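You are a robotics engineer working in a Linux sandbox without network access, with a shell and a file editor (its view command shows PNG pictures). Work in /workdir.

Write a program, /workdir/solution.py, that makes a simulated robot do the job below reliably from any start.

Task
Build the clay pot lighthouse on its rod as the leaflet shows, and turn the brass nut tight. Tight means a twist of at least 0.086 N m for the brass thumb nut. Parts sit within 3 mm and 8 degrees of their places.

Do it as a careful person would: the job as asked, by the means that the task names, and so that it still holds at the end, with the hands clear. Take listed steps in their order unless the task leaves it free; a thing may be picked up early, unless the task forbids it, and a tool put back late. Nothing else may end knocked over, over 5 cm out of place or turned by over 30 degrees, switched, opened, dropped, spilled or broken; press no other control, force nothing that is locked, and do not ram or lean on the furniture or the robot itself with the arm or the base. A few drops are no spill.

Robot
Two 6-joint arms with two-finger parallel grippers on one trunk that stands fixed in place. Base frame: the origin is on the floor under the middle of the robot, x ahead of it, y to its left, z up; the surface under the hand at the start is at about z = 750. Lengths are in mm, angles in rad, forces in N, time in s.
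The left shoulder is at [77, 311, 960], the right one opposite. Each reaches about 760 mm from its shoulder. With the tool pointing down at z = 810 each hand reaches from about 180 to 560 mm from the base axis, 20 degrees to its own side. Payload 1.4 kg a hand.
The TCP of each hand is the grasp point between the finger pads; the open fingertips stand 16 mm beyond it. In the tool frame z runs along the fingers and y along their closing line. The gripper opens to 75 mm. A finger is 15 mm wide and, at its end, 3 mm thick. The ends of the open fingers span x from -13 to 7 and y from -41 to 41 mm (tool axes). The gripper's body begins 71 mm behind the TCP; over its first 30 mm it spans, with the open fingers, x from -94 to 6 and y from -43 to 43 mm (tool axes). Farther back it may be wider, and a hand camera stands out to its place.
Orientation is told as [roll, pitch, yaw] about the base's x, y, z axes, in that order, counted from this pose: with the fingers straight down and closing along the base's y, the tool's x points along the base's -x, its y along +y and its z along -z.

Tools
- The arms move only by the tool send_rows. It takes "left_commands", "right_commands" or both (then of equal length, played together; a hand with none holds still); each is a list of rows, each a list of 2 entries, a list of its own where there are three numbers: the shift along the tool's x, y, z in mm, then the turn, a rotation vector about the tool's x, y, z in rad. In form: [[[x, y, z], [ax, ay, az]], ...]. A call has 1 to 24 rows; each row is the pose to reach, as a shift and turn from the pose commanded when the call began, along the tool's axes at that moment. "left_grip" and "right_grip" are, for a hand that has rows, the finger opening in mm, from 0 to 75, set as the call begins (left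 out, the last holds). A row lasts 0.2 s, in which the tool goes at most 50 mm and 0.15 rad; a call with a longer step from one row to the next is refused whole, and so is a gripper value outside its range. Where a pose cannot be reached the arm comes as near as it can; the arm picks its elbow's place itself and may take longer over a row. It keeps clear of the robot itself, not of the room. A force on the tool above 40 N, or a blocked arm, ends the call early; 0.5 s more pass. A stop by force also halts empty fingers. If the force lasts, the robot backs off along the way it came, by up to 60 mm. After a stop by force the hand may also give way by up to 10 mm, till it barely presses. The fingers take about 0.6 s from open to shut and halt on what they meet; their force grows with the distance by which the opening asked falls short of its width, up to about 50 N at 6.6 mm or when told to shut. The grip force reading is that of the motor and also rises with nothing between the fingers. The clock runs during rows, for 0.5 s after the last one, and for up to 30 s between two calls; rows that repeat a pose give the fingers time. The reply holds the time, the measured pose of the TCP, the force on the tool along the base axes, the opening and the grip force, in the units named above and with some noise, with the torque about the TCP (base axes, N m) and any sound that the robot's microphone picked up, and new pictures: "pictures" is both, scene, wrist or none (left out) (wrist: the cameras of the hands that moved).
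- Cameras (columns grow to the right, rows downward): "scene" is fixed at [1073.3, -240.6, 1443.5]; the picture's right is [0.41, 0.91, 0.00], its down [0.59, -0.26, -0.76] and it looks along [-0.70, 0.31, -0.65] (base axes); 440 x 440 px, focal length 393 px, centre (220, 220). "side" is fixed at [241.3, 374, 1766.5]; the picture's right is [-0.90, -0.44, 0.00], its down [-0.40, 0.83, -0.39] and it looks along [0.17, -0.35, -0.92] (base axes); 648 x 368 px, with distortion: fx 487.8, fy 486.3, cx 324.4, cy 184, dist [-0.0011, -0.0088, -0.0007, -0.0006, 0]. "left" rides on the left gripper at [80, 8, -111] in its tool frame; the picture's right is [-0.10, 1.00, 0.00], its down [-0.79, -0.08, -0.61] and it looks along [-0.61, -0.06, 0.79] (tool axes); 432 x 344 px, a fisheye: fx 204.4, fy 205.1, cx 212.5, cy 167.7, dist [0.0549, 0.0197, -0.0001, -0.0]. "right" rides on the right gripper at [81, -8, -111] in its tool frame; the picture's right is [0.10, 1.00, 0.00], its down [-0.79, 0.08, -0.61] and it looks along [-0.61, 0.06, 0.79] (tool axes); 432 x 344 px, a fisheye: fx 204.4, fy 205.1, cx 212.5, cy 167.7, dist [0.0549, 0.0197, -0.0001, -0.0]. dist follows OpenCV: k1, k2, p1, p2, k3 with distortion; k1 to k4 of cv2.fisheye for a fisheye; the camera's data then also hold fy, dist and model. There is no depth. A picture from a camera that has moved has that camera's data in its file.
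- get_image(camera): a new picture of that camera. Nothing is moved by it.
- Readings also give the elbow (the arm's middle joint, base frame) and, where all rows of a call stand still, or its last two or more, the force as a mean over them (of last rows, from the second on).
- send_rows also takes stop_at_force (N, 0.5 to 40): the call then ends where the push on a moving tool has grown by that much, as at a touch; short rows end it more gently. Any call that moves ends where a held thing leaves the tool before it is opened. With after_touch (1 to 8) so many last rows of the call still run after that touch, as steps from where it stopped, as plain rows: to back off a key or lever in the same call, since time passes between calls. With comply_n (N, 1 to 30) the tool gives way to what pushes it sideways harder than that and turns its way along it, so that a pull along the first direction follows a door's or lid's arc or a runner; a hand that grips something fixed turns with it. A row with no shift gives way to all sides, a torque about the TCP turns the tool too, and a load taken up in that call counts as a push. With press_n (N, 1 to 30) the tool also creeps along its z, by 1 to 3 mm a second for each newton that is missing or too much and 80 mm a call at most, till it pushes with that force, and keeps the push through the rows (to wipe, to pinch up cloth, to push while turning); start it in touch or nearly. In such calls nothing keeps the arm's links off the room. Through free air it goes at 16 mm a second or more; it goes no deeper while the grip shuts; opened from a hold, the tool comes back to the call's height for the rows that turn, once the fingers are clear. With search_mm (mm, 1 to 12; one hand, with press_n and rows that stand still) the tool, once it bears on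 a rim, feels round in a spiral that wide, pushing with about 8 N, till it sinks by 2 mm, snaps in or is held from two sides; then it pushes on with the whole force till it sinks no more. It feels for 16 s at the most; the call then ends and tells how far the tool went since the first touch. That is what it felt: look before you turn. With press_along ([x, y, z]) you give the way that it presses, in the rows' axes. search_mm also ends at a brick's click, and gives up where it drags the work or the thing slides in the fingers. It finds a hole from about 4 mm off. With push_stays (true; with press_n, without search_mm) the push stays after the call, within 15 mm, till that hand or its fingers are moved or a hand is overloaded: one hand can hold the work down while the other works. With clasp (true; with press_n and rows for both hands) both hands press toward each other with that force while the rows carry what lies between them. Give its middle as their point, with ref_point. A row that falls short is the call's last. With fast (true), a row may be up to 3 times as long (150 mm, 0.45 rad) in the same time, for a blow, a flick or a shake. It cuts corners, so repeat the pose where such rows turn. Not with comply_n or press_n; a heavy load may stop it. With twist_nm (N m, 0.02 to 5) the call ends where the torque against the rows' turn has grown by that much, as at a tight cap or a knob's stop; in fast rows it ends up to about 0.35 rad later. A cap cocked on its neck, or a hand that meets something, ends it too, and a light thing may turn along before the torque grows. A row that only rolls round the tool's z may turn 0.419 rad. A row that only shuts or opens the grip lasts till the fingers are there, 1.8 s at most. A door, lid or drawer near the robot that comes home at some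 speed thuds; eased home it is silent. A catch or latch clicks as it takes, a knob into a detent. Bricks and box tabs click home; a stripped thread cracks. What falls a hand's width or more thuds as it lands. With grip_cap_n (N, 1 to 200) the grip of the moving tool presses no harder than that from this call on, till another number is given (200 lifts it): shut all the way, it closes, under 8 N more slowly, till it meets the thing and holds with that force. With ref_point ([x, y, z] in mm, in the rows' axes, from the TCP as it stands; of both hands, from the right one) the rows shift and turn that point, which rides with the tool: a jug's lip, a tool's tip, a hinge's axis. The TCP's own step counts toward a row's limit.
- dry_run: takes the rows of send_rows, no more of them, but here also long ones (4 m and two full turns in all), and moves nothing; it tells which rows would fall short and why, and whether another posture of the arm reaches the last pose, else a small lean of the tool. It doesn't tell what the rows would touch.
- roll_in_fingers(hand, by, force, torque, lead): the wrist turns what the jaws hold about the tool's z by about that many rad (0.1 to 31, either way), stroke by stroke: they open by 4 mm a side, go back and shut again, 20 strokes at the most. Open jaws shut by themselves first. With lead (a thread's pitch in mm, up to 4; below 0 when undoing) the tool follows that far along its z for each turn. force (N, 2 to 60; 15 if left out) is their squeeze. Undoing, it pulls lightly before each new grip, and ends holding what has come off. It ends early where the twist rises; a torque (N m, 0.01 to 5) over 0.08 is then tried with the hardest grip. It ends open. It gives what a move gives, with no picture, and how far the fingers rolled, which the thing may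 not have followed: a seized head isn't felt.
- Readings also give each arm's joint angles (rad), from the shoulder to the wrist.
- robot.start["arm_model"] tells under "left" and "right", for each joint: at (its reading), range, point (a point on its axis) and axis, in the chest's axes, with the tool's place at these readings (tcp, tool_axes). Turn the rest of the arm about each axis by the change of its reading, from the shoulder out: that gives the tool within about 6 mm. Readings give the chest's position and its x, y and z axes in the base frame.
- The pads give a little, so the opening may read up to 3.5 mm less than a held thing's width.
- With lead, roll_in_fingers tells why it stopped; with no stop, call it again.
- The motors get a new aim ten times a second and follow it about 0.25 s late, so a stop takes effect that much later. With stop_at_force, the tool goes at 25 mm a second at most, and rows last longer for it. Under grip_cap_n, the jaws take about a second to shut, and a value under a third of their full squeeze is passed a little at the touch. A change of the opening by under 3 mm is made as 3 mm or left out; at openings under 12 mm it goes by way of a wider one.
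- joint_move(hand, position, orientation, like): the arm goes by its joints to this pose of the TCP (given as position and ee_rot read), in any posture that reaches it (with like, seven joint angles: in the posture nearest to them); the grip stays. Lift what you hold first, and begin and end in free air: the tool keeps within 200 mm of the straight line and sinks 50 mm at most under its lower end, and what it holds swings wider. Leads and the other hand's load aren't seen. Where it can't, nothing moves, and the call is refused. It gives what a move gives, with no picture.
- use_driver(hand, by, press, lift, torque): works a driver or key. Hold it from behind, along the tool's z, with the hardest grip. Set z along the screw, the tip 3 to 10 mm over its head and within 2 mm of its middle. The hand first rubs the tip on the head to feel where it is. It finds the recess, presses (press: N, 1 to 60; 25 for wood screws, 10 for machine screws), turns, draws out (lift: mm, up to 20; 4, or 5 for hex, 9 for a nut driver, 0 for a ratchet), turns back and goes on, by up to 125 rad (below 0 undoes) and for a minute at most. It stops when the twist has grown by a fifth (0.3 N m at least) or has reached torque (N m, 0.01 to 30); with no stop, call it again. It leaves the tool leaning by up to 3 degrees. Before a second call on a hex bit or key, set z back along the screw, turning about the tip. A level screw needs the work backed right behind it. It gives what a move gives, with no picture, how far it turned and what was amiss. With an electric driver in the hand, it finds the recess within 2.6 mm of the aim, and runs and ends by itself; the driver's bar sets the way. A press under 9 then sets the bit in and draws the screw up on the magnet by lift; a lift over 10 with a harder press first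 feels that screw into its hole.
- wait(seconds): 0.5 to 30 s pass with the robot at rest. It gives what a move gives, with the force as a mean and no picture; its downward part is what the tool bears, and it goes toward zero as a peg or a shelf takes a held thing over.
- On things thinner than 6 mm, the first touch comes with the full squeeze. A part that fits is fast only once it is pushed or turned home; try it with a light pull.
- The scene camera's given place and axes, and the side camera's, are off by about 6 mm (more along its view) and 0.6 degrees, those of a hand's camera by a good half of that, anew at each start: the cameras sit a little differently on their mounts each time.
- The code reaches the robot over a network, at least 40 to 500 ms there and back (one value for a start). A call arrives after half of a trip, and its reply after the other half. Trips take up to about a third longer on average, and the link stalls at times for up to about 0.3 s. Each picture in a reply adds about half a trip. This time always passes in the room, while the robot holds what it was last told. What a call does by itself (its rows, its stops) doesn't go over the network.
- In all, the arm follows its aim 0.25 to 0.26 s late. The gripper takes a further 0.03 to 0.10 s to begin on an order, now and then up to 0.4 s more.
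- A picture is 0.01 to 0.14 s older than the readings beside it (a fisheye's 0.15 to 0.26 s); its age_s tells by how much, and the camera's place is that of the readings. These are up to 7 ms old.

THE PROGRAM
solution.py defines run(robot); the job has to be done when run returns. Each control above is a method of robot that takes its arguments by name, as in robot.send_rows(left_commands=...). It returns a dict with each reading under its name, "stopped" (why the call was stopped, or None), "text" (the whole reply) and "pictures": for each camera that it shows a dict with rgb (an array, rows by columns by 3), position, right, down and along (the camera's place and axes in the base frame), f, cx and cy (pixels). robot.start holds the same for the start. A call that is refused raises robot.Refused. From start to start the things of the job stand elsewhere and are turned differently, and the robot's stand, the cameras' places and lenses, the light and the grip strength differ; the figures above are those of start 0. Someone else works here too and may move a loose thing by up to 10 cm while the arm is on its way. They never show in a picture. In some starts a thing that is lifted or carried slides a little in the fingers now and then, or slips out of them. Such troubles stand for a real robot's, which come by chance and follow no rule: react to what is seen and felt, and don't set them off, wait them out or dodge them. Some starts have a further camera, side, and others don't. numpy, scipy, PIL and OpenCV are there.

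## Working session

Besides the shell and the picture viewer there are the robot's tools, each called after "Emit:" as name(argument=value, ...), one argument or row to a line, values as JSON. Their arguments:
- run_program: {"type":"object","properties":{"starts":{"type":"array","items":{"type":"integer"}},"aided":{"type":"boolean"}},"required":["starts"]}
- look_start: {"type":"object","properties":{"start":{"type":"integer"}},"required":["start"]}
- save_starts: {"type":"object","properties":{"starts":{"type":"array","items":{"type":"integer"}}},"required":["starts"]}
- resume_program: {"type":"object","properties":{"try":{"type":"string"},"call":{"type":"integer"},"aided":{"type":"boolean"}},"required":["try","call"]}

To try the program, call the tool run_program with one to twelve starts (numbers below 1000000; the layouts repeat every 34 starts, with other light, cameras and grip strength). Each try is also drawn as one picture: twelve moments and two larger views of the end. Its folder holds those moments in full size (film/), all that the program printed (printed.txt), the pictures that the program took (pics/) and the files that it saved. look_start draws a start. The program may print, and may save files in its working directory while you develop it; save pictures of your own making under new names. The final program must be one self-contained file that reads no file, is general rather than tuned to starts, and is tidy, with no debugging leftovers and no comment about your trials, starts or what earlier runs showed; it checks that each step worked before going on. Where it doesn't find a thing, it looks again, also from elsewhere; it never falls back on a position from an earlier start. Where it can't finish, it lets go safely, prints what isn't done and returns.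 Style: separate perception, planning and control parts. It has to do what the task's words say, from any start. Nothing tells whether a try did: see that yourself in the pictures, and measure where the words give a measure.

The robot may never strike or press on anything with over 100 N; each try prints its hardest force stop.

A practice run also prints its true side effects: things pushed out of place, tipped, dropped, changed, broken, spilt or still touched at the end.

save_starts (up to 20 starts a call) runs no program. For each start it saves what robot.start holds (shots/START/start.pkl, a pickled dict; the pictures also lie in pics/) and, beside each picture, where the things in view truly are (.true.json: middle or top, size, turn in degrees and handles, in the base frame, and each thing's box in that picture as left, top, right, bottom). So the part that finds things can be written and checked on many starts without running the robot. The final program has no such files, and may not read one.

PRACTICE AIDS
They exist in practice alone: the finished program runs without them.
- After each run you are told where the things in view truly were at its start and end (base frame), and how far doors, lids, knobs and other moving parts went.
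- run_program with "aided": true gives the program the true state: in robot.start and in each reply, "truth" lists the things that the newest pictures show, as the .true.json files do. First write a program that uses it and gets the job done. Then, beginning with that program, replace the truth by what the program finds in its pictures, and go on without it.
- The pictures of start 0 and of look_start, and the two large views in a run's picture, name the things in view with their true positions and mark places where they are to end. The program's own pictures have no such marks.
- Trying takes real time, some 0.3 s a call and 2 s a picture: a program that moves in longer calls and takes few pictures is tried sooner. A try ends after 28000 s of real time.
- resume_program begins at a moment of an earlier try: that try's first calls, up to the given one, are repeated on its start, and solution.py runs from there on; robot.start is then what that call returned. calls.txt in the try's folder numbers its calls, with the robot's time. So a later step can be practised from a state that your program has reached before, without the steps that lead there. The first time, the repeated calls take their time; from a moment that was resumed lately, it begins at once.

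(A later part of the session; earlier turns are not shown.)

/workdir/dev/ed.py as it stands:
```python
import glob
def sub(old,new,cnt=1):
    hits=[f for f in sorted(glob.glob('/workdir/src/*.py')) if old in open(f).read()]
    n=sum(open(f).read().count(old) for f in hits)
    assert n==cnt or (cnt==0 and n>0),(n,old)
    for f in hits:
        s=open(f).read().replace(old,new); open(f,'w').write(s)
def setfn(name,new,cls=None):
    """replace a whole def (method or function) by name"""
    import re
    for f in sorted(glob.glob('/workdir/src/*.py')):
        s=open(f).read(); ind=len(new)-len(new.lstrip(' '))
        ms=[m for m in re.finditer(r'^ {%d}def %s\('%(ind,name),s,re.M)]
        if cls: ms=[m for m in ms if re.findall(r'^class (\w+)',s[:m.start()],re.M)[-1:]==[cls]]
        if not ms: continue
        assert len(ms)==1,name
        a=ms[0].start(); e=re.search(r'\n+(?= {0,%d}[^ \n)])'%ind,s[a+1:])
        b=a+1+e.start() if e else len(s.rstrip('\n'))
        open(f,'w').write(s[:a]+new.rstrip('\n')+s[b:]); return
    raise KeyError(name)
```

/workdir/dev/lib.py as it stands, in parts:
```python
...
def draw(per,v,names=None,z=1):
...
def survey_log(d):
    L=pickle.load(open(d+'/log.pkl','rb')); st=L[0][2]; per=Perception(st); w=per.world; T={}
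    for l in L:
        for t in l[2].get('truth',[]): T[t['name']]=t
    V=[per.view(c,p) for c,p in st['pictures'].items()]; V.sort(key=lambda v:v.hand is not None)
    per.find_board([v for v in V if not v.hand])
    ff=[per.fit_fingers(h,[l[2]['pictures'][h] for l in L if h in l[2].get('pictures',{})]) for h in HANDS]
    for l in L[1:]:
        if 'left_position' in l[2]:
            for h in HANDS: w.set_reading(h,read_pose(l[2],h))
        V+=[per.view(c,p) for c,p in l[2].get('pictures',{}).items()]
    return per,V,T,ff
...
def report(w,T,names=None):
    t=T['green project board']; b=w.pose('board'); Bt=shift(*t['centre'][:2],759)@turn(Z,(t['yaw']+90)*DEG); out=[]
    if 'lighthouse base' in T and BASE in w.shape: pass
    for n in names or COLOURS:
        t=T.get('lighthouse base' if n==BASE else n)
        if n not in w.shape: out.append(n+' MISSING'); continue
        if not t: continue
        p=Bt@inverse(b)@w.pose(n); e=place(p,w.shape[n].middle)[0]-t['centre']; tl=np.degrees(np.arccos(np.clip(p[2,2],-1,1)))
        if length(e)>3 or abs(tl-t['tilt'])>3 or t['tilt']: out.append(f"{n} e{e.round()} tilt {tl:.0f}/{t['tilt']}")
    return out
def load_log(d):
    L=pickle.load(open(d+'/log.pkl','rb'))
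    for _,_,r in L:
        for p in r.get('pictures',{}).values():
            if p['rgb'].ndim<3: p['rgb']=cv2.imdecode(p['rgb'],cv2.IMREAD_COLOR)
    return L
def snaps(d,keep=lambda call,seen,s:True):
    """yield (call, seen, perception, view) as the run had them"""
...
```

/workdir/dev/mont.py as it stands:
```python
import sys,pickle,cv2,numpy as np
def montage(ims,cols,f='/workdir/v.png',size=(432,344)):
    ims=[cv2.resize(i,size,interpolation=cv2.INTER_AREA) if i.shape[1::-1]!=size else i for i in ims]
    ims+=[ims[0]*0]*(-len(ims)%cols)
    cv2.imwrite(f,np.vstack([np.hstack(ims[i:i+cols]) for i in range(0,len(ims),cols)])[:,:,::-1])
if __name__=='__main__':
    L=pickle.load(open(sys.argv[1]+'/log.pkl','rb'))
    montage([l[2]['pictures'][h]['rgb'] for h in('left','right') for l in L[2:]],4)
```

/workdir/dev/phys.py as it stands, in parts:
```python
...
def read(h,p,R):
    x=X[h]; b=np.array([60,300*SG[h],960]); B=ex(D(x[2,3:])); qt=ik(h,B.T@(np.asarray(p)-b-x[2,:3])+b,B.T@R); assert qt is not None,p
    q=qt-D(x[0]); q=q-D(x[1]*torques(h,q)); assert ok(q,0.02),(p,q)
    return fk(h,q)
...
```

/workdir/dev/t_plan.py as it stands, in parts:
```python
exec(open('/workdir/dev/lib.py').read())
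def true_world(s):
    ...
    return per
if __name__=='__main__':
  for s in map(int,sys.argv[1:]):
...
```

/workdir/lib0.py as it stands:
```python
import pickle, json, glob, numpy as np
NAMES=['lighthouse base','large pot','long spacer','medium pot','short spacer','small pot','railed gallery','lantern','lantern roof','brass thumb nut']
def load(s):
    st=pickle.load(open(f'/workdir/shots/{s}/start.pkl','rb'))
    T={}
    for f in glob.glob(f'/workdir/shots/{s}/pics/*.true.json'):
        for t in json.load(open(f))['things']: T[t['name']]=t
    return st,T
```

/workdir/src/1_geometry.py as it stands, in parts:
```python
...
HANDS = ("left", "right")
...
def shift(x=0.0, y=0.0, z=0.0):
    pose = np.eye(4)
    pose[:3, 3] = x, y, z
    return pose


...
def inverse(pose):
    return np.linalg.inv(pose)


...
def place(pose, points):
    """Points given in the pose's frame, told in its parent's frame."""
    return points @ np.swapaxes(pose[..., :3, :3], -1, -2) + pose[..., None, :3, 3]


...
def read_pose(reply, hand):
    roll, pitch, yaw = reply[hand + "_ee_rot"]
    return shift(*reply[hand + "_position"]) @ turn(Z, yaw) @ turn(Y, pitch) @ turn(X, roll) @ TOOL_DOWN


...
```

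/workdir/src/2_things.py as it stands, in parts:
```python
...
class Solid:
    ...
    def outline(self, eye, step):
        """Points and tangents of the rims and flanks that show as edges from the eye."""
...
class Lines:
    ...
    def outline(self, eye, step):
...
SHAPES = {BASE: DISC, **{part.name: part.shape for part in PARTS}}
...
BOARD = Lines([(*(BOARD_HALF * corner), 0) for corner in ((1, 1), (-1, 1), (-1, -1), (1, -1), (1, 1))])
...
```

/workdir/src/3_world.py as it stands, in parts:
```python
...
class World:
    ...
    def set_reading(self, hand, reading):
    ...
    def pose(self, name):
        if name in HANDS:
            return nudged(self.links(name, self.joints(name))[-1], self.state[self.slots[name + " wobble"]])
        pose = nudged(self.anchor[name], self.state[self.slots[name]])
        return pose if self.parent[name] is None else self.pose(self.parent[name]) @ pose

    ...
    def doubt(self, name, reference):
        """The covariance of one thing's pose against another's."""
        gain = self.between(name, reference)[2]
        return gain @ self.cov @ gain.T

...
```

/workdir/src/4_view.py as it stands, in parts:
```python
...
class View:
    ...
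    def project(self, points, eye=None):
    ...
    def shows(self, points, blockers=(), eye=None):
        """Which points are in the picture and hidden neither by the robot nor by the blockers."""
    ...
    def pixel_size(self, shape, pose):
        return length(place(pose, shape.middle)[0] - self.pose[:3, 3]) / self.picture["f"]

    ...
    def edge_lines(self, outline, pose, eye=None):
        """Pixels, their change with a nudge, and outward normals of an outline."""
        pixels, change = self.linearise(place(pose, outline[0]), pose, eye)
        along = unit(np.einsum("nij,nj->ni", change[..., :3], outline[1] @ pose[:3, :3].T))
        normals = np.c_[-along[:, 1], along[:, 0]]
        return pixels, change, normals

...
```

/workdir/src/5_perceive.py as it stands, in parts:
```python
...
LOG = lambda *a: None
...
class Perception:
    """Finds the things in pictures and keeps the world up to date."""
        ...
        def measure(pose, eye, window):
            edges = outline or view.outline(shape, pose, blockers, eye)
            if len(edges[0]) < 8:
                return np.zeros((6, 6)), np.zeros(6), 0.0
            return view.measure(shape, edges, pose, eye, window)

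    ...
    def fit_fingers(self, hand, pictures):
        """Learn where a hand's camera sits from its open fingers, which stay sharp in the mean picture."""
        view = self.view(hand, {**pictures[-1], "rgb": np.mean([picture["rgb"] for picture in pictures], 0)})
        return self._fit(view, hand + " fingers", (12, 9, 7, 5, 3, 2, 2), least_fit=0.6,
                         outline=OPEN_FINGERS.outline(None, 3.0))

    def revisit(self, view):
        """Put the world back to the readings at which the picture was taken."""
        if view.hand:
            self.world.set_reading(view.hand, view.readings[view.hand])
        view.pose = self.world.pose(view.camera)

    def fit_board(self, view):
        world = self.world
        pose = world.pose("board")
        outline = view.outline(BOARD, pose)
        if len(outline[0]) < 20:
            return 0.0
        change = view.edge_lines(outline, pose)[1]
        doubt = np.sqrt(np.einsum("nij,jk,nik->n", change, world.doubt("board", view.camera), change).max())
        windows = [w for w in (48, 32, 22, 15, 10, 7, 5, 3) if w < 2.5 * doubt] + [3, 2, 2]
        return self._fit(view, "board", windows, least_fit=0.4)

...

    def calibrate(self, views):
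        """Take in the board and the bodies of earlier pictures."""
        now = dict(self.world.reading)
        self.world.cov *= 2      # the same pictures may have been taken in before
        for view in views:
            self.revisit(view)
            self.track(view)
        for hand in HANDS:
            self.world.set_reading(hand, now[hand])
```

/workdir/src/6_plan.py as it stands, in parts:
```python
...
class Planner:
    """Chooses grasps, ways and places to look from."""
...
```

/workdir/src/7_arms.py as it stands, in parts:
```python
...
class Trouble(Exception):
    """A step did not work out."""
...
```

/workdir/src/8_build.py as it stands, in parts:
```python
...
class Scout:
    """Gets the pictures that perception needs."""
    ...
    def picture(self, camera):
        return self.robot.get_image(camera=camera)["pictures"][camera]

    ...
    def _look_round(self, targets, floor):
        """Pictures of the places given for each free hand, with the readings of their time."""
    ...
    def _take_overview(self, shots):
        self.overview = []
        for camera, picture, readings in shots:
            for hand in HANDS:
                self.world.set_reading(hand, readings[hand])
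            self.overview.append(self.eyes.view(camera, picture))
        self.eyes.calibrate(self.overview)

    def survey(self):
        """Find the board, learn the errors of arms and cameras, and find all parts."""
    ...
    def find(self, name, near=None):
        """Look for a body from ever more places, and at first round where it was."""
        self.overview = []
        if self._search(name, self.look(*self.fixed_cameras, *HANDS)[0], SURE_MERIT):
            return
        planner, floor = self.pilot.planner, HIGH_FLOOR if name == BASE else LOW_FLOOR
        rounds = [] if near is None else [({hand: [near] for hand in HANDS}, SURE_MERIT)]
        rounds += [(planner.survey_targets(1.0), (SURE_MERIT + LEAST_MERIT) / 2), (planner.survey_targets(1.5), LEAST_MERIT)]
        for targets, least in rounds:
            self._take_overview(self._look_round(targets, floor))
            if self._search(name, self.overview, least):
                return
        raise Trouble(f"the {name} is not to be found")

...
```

```bash
cd /workdir; cat > dev/t_survey.py <<'E'
exec(open('/workdir/dev/lib.py').read())
def redo(d,verbose=False):
    """repeat the survey's perception from a log"""
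    L=load_log(d); st=L[0][2]; per=Perception(st); w=per.world; shots=[]; fixed=[c for c in st['pictures'] if c not in HANDS]
    for name,k,r in L[1:]:
        if 'left_position' in r and name!='get_image':
            for h in HANDS: w.set_reading(h,read_pose(r,h))
        if name=='get_image':
            shots.append((k['camera'],r['pictures'][k['camera']],dict(w.reading)))
            if len(shots)>2*len(fixed) and k['camera']==fixed[-1]: break
    class R: start=st
    sc=Scout(R,per,None); first=iter(shots)
    def picture(c):
        c,p,rd=next(first)
        for h in HANDS: w.set_reading(h,rd[h])
        return p
    class P:
        class arms: line=lambda *a,**k:None
        planner=Planner(w)
    sc.pilot=P; sc.picture=picture; sc._look_round=lambda *a:list(first); sc.find=lambda *a,**k:None
    if verbose:
        fb=per.fit_board
        def fit_board(v):
            f=fb(v); b=w.pose('board'); print(v.camera[:5],round(f,2),b[:2,3].round(1),np.degrees(np.arctan2(b[1,0],b[0,0])).round(1),end=' | '); return f
        per.fit_board=fit_board
    sc.survey(); return per,sc
if __name__=='__main__':
    for d in sys.argv[1:]:
        per,sc=redo(d); T=load(int(d.split('start')[1])%34)[1]; w=per.world
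        print(d,'board',(w.pose('board')[:2,3]-T['green project board']['centre'][:2]).round(1) if 'green project board' in T else '', [round(per.view and v.measure(BOARD,o,w.pose('board'),v.pose,2)[2],1) if len((o:=(per.revisit(v) or v.outline(BOARD,w.pose('board'))))[0])>8 else None for v in sc.overview], report(w,T) if 'green project board' in T else '',flush=True)
E
cat > /tmp/a.py <<'E'
__name__='x'; exec(open('/workdir/dev/t_survey.py').read())
per,sc=redo('runs/031_start24',True)
ims=[]
for v in sc.overview: per.revisit(v); ims.append(draw(per,v))
montage(ims,4)
E
python3 /tmp/a.py
```

```text
scene 0.85 [354.2  -8.4] 0.2 | side  0.79 [360.7 -10.8] -0.0 | left  0.85 [358.  -21.1] 0.1 | left  0.26 [358.  -21.1] 0.1 | left  0.58 [359.1 -22. ] 0.1 | left  0.24 [359.1 -22. ] 0.1 | left  0.27 [359.1 -22. ] 0.1 | right 0.69 [360.2 -19.9] 0.1 | right 0.74 [361.8 -19.6] 0.1 | right 0.68 [361.5 -19.8] 0.1 | right 0.76 [361.3 -19.6] 0.1 | right 0.79 [361.2 -19.7] 0.1 | scene 0.84 [361.  -19.6] 0.1 | side  0.79 [360.9 -19.6] 0.1 | left  0.86 [360.9 -20. ] 0.1 | left  0.26 [360.9 -20. ] 0.1 | left  0.59 [370.8 -22.4] 0.2 | left  0.21 [370.8 -22.4] 0.2 | left  0.51 [368.1 -22.5] 0.2 | right 0.7 [368.1 -22.5] 0.2 | right 0.77 [361.  -18.5] 0.2 | right 0.72 [360.6 -18.3] 0.2 | right 0.76 [360.9 -18.3] 0.2 | right 0.83 [360.9 -18.3] 0.2 | scene 0.84 [360.9 -18.4] 0.2 | side  0.81 [361.1 -18.1] 0.2 | left  0.88 [361.3 -18.2] 0.3 | left  0.21 [347.2 -30.5] 0.6 | left  0.66 [349.9 -27.6] 0.1 | left  0.4 [348.3 -26.8] 0.8 | left  0.34 [350.9 -28.3] 0.7 | right 0.79 [351.  -28.2] 0.7 | right 0.86 [350.9 -28.3] 0.7 | right 0.81 [351.2 -27.3] 0.6 | right 0.83 [351.4 -27. ] 0.5 | right 0.87 [351.6 -27. ] 0.5 | scene 0.89 [351.6 -27. ] 0.5 | side  0.89 [351.8 -26.7] 0.5 | 
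```

View /workdir/v.png

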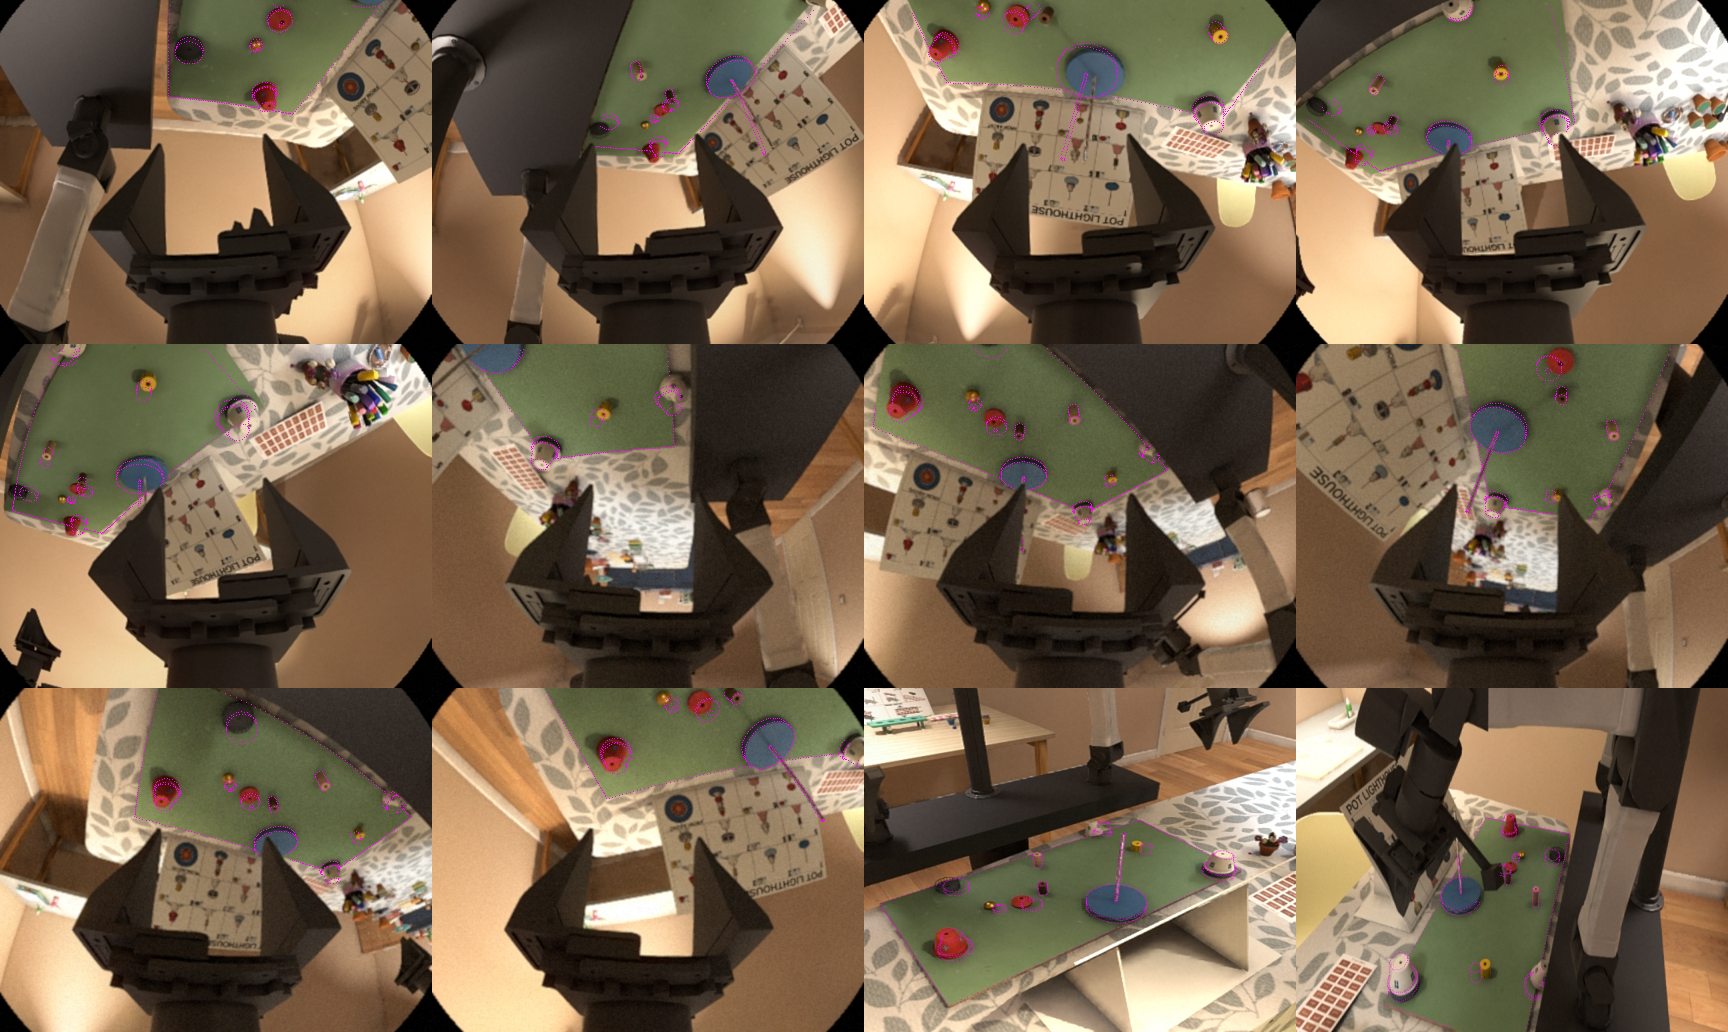

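```bash
cd /workdir; cat > /tmp/a.py <<'E'
__name__='x'; exec(open('/workdir/dev/t_survey.py').read())
import copy
class Stop(Exception): pass
orig=Scout._take_overview
def take(self,shots):
    cal=self.eyes.calibrate; self.eyes.calibrate=lambda v:None; orig(self,shots); self.eyes.calibrate=cal
    global SC; SC=self; raise Stop
Scout._take_overview=take
try: redo('runs/031_start24')
except Stop: pass
per=SC.eyes; w=per.world; V=SC.overview; s0,c0=w.state.copy(),w.cov.copy()
print('cam',[w.state[w.slots[h+' camera']]*[1,1,1,57,57,57] for h in HANDS])
for order in ([0,1,2,3,4],[4,3,2,1,0],[2,3,4,1,0],[3,0,1,2,4]):
    w.state,w.cov=s0.copy(),c0.copy(); f=[]
    for k in order:
        per.revisit(V[k]); p=w.pose('board'); o=V[k].outline(BOARD,p); ch=V[k].edge_lines(o,p)[1]
        d=np.sqrt(np.einsum("nij,jk,nik->n", ch, w.doubt("board", V[k].camera), ch).max())
        f.append((k,len(o[0]),round(float(d),1),round(float(per.fit_board(V[k])),2)))
    a=w.state[w.slots['left arm']]; print(f); print('   ',a[:3],np.degrees(a[3:]), w.pose('board')[:2,3])
E
python3 /tmp/a.py
```

```text
cam [array([-2.04,  0.49, -3.19, -0.14, -0.12,  0.07]), array([-0.33,  0.4 ,  2.94, -0.1 ,  0.  , -0.06])]
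[(0, 137, 38.0, 0.83), (1, 115, 3.4, 0.26), (2, 166, 5.7, 0.59), (3, 165, 4.3, 0.25), (4, 153, 4.9, 0.29)]
    [ 6.62 33.86 -7.03] [-0.34  1.1   2.81  0.89 -0.45 -0.58 -4.69 -4.62  2.33  0.    0.05  0.07  0.6   1.77  0.  ] [359.05 -20.97]
[(4, 186, 37.5, 0.81), (3, 167, 2.9, 0.86), (2, 168, 5.1, 0.76), (1, 120, 3.1, 0.8), (0, 131, 2.4, 0.82)]
    [-11.58  -3.26  -0.25] [ 0.09 -1.29 -0.44 -0.14 -0.05 -0.34 -2.6   2.79 -3.69  0.    0.07  0.09  0.61  2.04  0.  ] [364.15  -9.75]
[(2, 177, 38.9, 0.77), (3, 169, 5.8, 0.86), (4, 177, 2.4, 0.8), (1, 121, 3.2, 0.81), (0, 131, 2.4, 0.81)]
    [-11.68  -3.19   0.07] [ 0.07 -1.31 -0.47 -0.13  0.02 -0.28 -2.69  2.81 -3.71  0.    0.06  0.09  0.61  2.08  0.  ] [364.2   -9.79]
[(3, 234, 35.9, 0.86), (0, 132, 11.1, 0.75), (1, 117, 2.3, 0.8), (2, 169, 2.2, 0.76), (4, 177, 2.2, 0.8)]
    [-11.64  -3.41  -0.43] [ 0.09 -1.26 -0.32 -0.1  -0.05 -0.34 -2.63  2.68 -3.5   0.    0.07  0.09  0.59  2.02  0.  ] [364.13  -9.68]
```

```bash
cd /workdir; python3 - <<'E'
import sys; sys.path.insert(0,'/workdir/dev')
from ed import *
sub('''    def calibrate(self, views):''','''    def learn_arm(self, views):
        """Learn an arm's errors from the board; one view alone can mislead, so each has a turn at being the first."""
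        world, outcomes = self.world, []
        hand, now, state, cov = views[0].hand, dict(world.reading), world.state, world.cov
        for first in range(len(views)):
            world.state, world.cov, world.reading, total = state.copy(), cov.copy(), dict(now), 0.0
            for view in views[first:] + views[:first]:
                self.revisit(view)
                total += self.fit_board(view)
            world.set_reading(hand, now[hand])
            outcomes.append((total, world.state, world.cov))
        LOG("learn", hand, [round(outcome[0], 2) for outcome in outcomes])
        _, world.state, world.cov = max(outcomes, key=lambda outcome: outcome[0])

    def calibrate(self, views):''')
setfn('_take_overview','''    def _views(self, shots):
        views = []
        for camera, picture, readings in shots:
            for hand in HANDS:
                self.world.set_reading(hand, readings[hand])
            views.append(self.eyes.view(camera, picture))
        return views
''')
sub('''        for hand in HANDS:
            pictures = [picture for camera, picture, _ in shots if camera == hand]
            eyes.fit_fingers(hand, [self.robot.start["pictures"][hand]] + pictures)
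        self._take_overview(shots)
''','''        for hand in HANDS:
            pictures = [picture for camera, picture, _ in shots if camera == hand]
            if not pictures:
                raise Trouble(f"the {hand} hand cannot look at the board")
            eyes.fit_fingers(hand, [self.robot.start["pictures"][hand]] + pictures)
        views = self._views(shots)
        for hand in HANDS:
            eyes.learn_arm([view for view in views if view.hand == hand])
        self.overview = self._views(shots)
        eyes.calibrate(self.overview)
''')
sub('''            self._take_overview(self._look_round(targets, floor))
''','''            self.overview = self._views(self._look_round(targets, floor))
            self.eyes.calibrate(self.overview)
''')
E
sed -i "s/^if __name__=='__main__':/if __name__=='__main__':\n    LOG=lambda *a:a[0]=='learn' and print(*a,end=' ')/" dev/t_survey.py
(timeout 560 python3 dev/t_survey.py runs/031_start24 runs/031_start1 runs/031_start14 runs/031_start17 > /tmp/d1.txt 2>&1 & timeout 560 python3 dev/t_survey.py runs/024_start* > /tmp/d2.txt 2>&1; wait); sed 's/np.float64(\([-0-9.]*\))/\1/g' /tmp/d1.txt /tmp/d2.txt | cut -c1-400
```

```text
learn left [2.22, 4.03, 4.06, 4.06, 4.05] learn right [3.66, 3.65, 3.69, 3.67, 3.68] runs/031_start24 board [0.4 0.4] [0.8, 0.8, 0.7, 0.7, 0.8, 0.7, 0.7, 0.7, 0.8, 0.8, 0.8, 0.8] ['small pot e[-0. -0.  1.] tilt 21/20']
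learn left [4.01, 4.0, 4.01, 4.01, 4.01] learn right [3.72, 3.64, 3.64, 3.66, 3.48] runs/031_start1 board [ 1.3 -7.2] [0.8, 0.8, 0.7, 0.8, 0.7, 0.7, 0.7, 0.7, 0.7, 0.6, 0.9, 0.8] []
learn left [4.38, 4.39, 4.34, 4.36, 4.39] learn right [3.86, 3.87, 3.87, 3.87, 3.82] runs/031_start14 board [-0.5  0.5] [0.7, 0.8, 0.9, 0.8, 0.8, 0.8, 0.7, 0.7, 0.7, 0.7, 0.8, 0.9] ['short spacer e[ 7. -4. -9.] tilt 0/0', 'lantern e[ 0.  0. -0.] tilt 89/90']
learn left [4.02, 3.97, 4.02, 4.01, 4.01] learn right [4.2, 4.2, 4.16, 4.13, 4.18] runs/031_start17 board [6.8 2.9] [0.9, 0.8, 0.6, 0.7, 0.7, 0.8, 0.8, 0.9, 0.9, 0.8, 0.9, 0.9] ['railed gallery e[-8.  2. -1.] tilt 0/0', 'brass thumb nut e[ 2. -2.  0.] tilt 52/43']
learn left [3.91, 3.91, 3.76, 3.84, 3.93] learn right [3.7, 3.69, 3.68, 3.67, 3.28] runs/024_start1 board [ 2.  -7.7] [0.8, 0.8, 0.7, 0.8, 0.7, 0.6, 0.7, 0.7, 0.7, 0.7, 0.9, 0.8] ['base e[-13. -57.  -0.] tilt 0/0']
learn left [3.97, 3.99, 3.99, 3.99, 3.99] learn right [3.55, 3.53, 3.56, 3.52, 3.53] runs/024_start10 board [-1.5 -4.3] [0.8, 0.7, 0.7, 0.8, 0.8, 0.8, 0.7, 0.7, 0.7, 0.6, 0.8, 0.9] ['railed gallery e[-7. 10. -2.] tilt 0/0']
learn left [4.25, 4.23, 4.25, 4.24, 4.25] learn right [3.83, 3.86, 3.79, 3.8, 3.75] runs/024_start25 board [-3.4  1.2] [0.8, 0.8, 0.8, 0.9, 0.9, 0.7, 0.7, 0.7, 0.7, 0.8, 0.9, 0.9] ['medium pot e[ 3. -0. -0.] tilt 0/0', 'railed gallery e[ 3. -2. -0.] tilt 0/0']
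learn left [4.34, 4.35, 4.34, 4.35, 4.35] learn right [4.35, 4.35, 4.37, 4.35, 4.37] runs/024_start3 board [4.9 2.6] [0.8, 0.8, 0.8, 0.8, 0.8, 0.9, 0.8, 0.9, 0.8, 0.8, 0.9, 0.9] []
```

```bash
cd /workdir; cat >> dev/lib.py <<'E'
def crops(per,views,name,c=None,R=None,n=8,px=160):
    w=per.world; c=place(w.pose(name),SHAPES[name].middle)[0] if c is None else np.array(c,float); ims=[]; R=R or 2.2*SHAPES[name].extent
    for v in sorted(views,key=lambda v:v.pixel_size(SHAPES[name],shift(*c))):
        per.revisit(v)
        if not v.shows(c[None])[0]: continue
        u=v.project(c[None])[0]; k=px/2/(R/v.pixel_size(SHAPES[name],shift(*c)))
        im=cv2.warpAffine(v.picture['rgb'],np.float32([[k,0,px/2-k*u[0]],[0,k,px/2-k*u[1]]]),(px,px),flags=cv2.INTER_CUBIC)
        if name in w.shape:
            p=w.pose(name); sh=w.shape[name]; pts=sh.outline(place(inverse(p),v.pose[:3,3])[0],R/25)[0]
            for q in ((v.project(place(p,pts))-u)*k+px/2).astype(int):
                if 0<=min(q) and max(q)<px: im[q[1],q[0]]=(255,0,255)
        ims.append(im)
    return np.hstack((ims+[np.zeros((px,px,3),np.uint8)]*n)[:n])
E
cat > /tmp/a.py <<'E'
__name__='x'; exec(open('/workdir/dev/t_survey.py').read())
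LOG=lambda *a:a[0]=='offers' and print(str(a).replace('np.float64',''))
rows=[]
for d,n in (('024_start1','base'),('024_start10','railed gallery'),('031_start17','railed gallery'),('031_start14','short spacer')):
    per,sc=redo('runs/'+d); rows.append(crops(per,sc.overview,n))
cv2.imwrite('v.png',np.vstack(rows)[...,::-1])
E
python3 /tmp/a.py | cut -c1-700
```

```text
('offers', [('base', [(1.09)])])
('offers', [('large pot', [(0.54), (0.96), (0.58), (0.4)]), ('long spac', [(0.98), (0.31), (0.1), (0.73), (0.07), (0.1)]), ('medium po', [(1.12)]), ('short spa', [(0.55), (0.95), (0.53), (0.14), (0.06), (0.1)]), ('small pot', [(1.03)]), ('railed ga', [(1.1)]), ('lantern', [(0.46), (1.16)]), ('lantern r', [(1.23)]), ('brass thu', [(0.89), (0.63), (0.36), (0.59), (0.36), (0.22)])])
('offers', [('base', [(1.18)])])
('offers', [('large pot', [(1.08)]), ('long spac', [(1.09)]), ('medium po', [(1.12)]), ('short spa', [(1.06)]), ('small pot', [(0.97), (0.64), (0.63), (0.52), (0.64), (0.55)]), ('railed ga', [(0.94), (0.59), (0.56), (0.94), (0.56), (0.39)]), ('lantern', [(0.5), (1.1)]), ('lantern r', [(1.24)]), ('brass thu', [(0.86), (0.59), (0.52), (0.41), (0.61), (0.09)])])
('offers', [('base', [(1.17)])])
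('offers', [('large pot', [(1.13)]), ('long spac', [(1.09)]), ('medium po', [(1.15)]), ('short spa', [(0.81), (0.63), (0.47), (0.15), (0.11), (0.28)]), ('small pot', [(0.6), (0.87), (0.6), (0.7), (0.6), (0.52)]), ('railed ga', [(0.92), (0.62), (0.5), (0.61), (0.62), (0.42)]), ('lantern', [(1.18)]), ('lantern r', [(1.23)]), ('brass thu', [(0.61), (0.86), (0.45), (0.5), (0.62), (0.1)])])
('offers', [('base', [(1.21)])])
('offers', [('large pot', [(1.14)]), ('long spac', [(1.08)]), ('medium po', [(1.18)]), ('short spa', [(0.68), (0.71), (0.41), (0.28), (0.35), (0.1)]), ('small pot', [(0.62), (0.57), (0.69), (0.8), (0.59), (0.26)]), ('railed ga', [(1.14)]), ('lantern', [(0.51), (0.82), (0.43), (0.2), (0.56), (0.28)]), ('lantern r', [(1.18)]), ('brass thu', [(0.79), (0.51), (0.67), (0.41), (0.5), (0.32)])])
```

View /workdir/v.png

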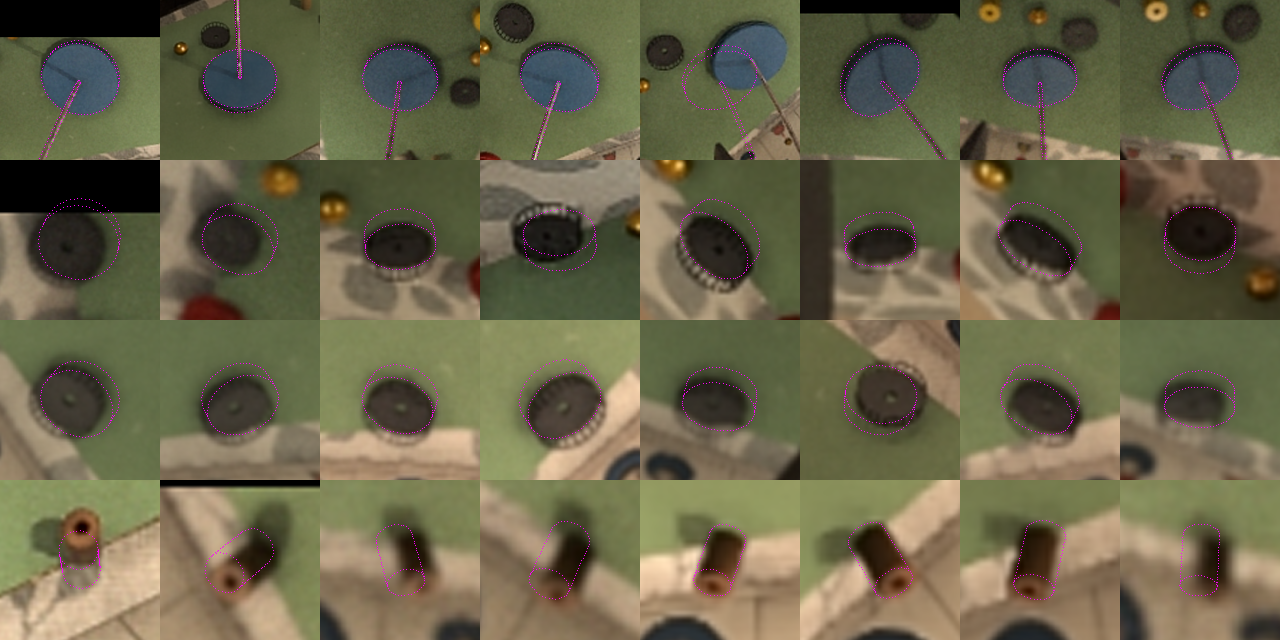

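```bash
cd /workdir; cat > /tmp/a.py <<'E'
exec(open('/workdir/dev/lib.py').read())
n='railed gallery'; ims=[]
for d in ('024_start10','024_start25'):
    for call,seen,per,v in snaps('runs/'+d,lambda c,seen,s:n in seen):
        w=per.world
        if v.pixel_size(SHAPES[n],w.pose(n))<1.1 and len(ims)<12 and (len(ims)<6 or d!='024_start10'):
            ims.append(crops(per,[v],n,n=1,px=300,R=42))
montage(ims,4)
E
python3 /tmp/a.py | cut -c1-700
```

```text
(no output)
```

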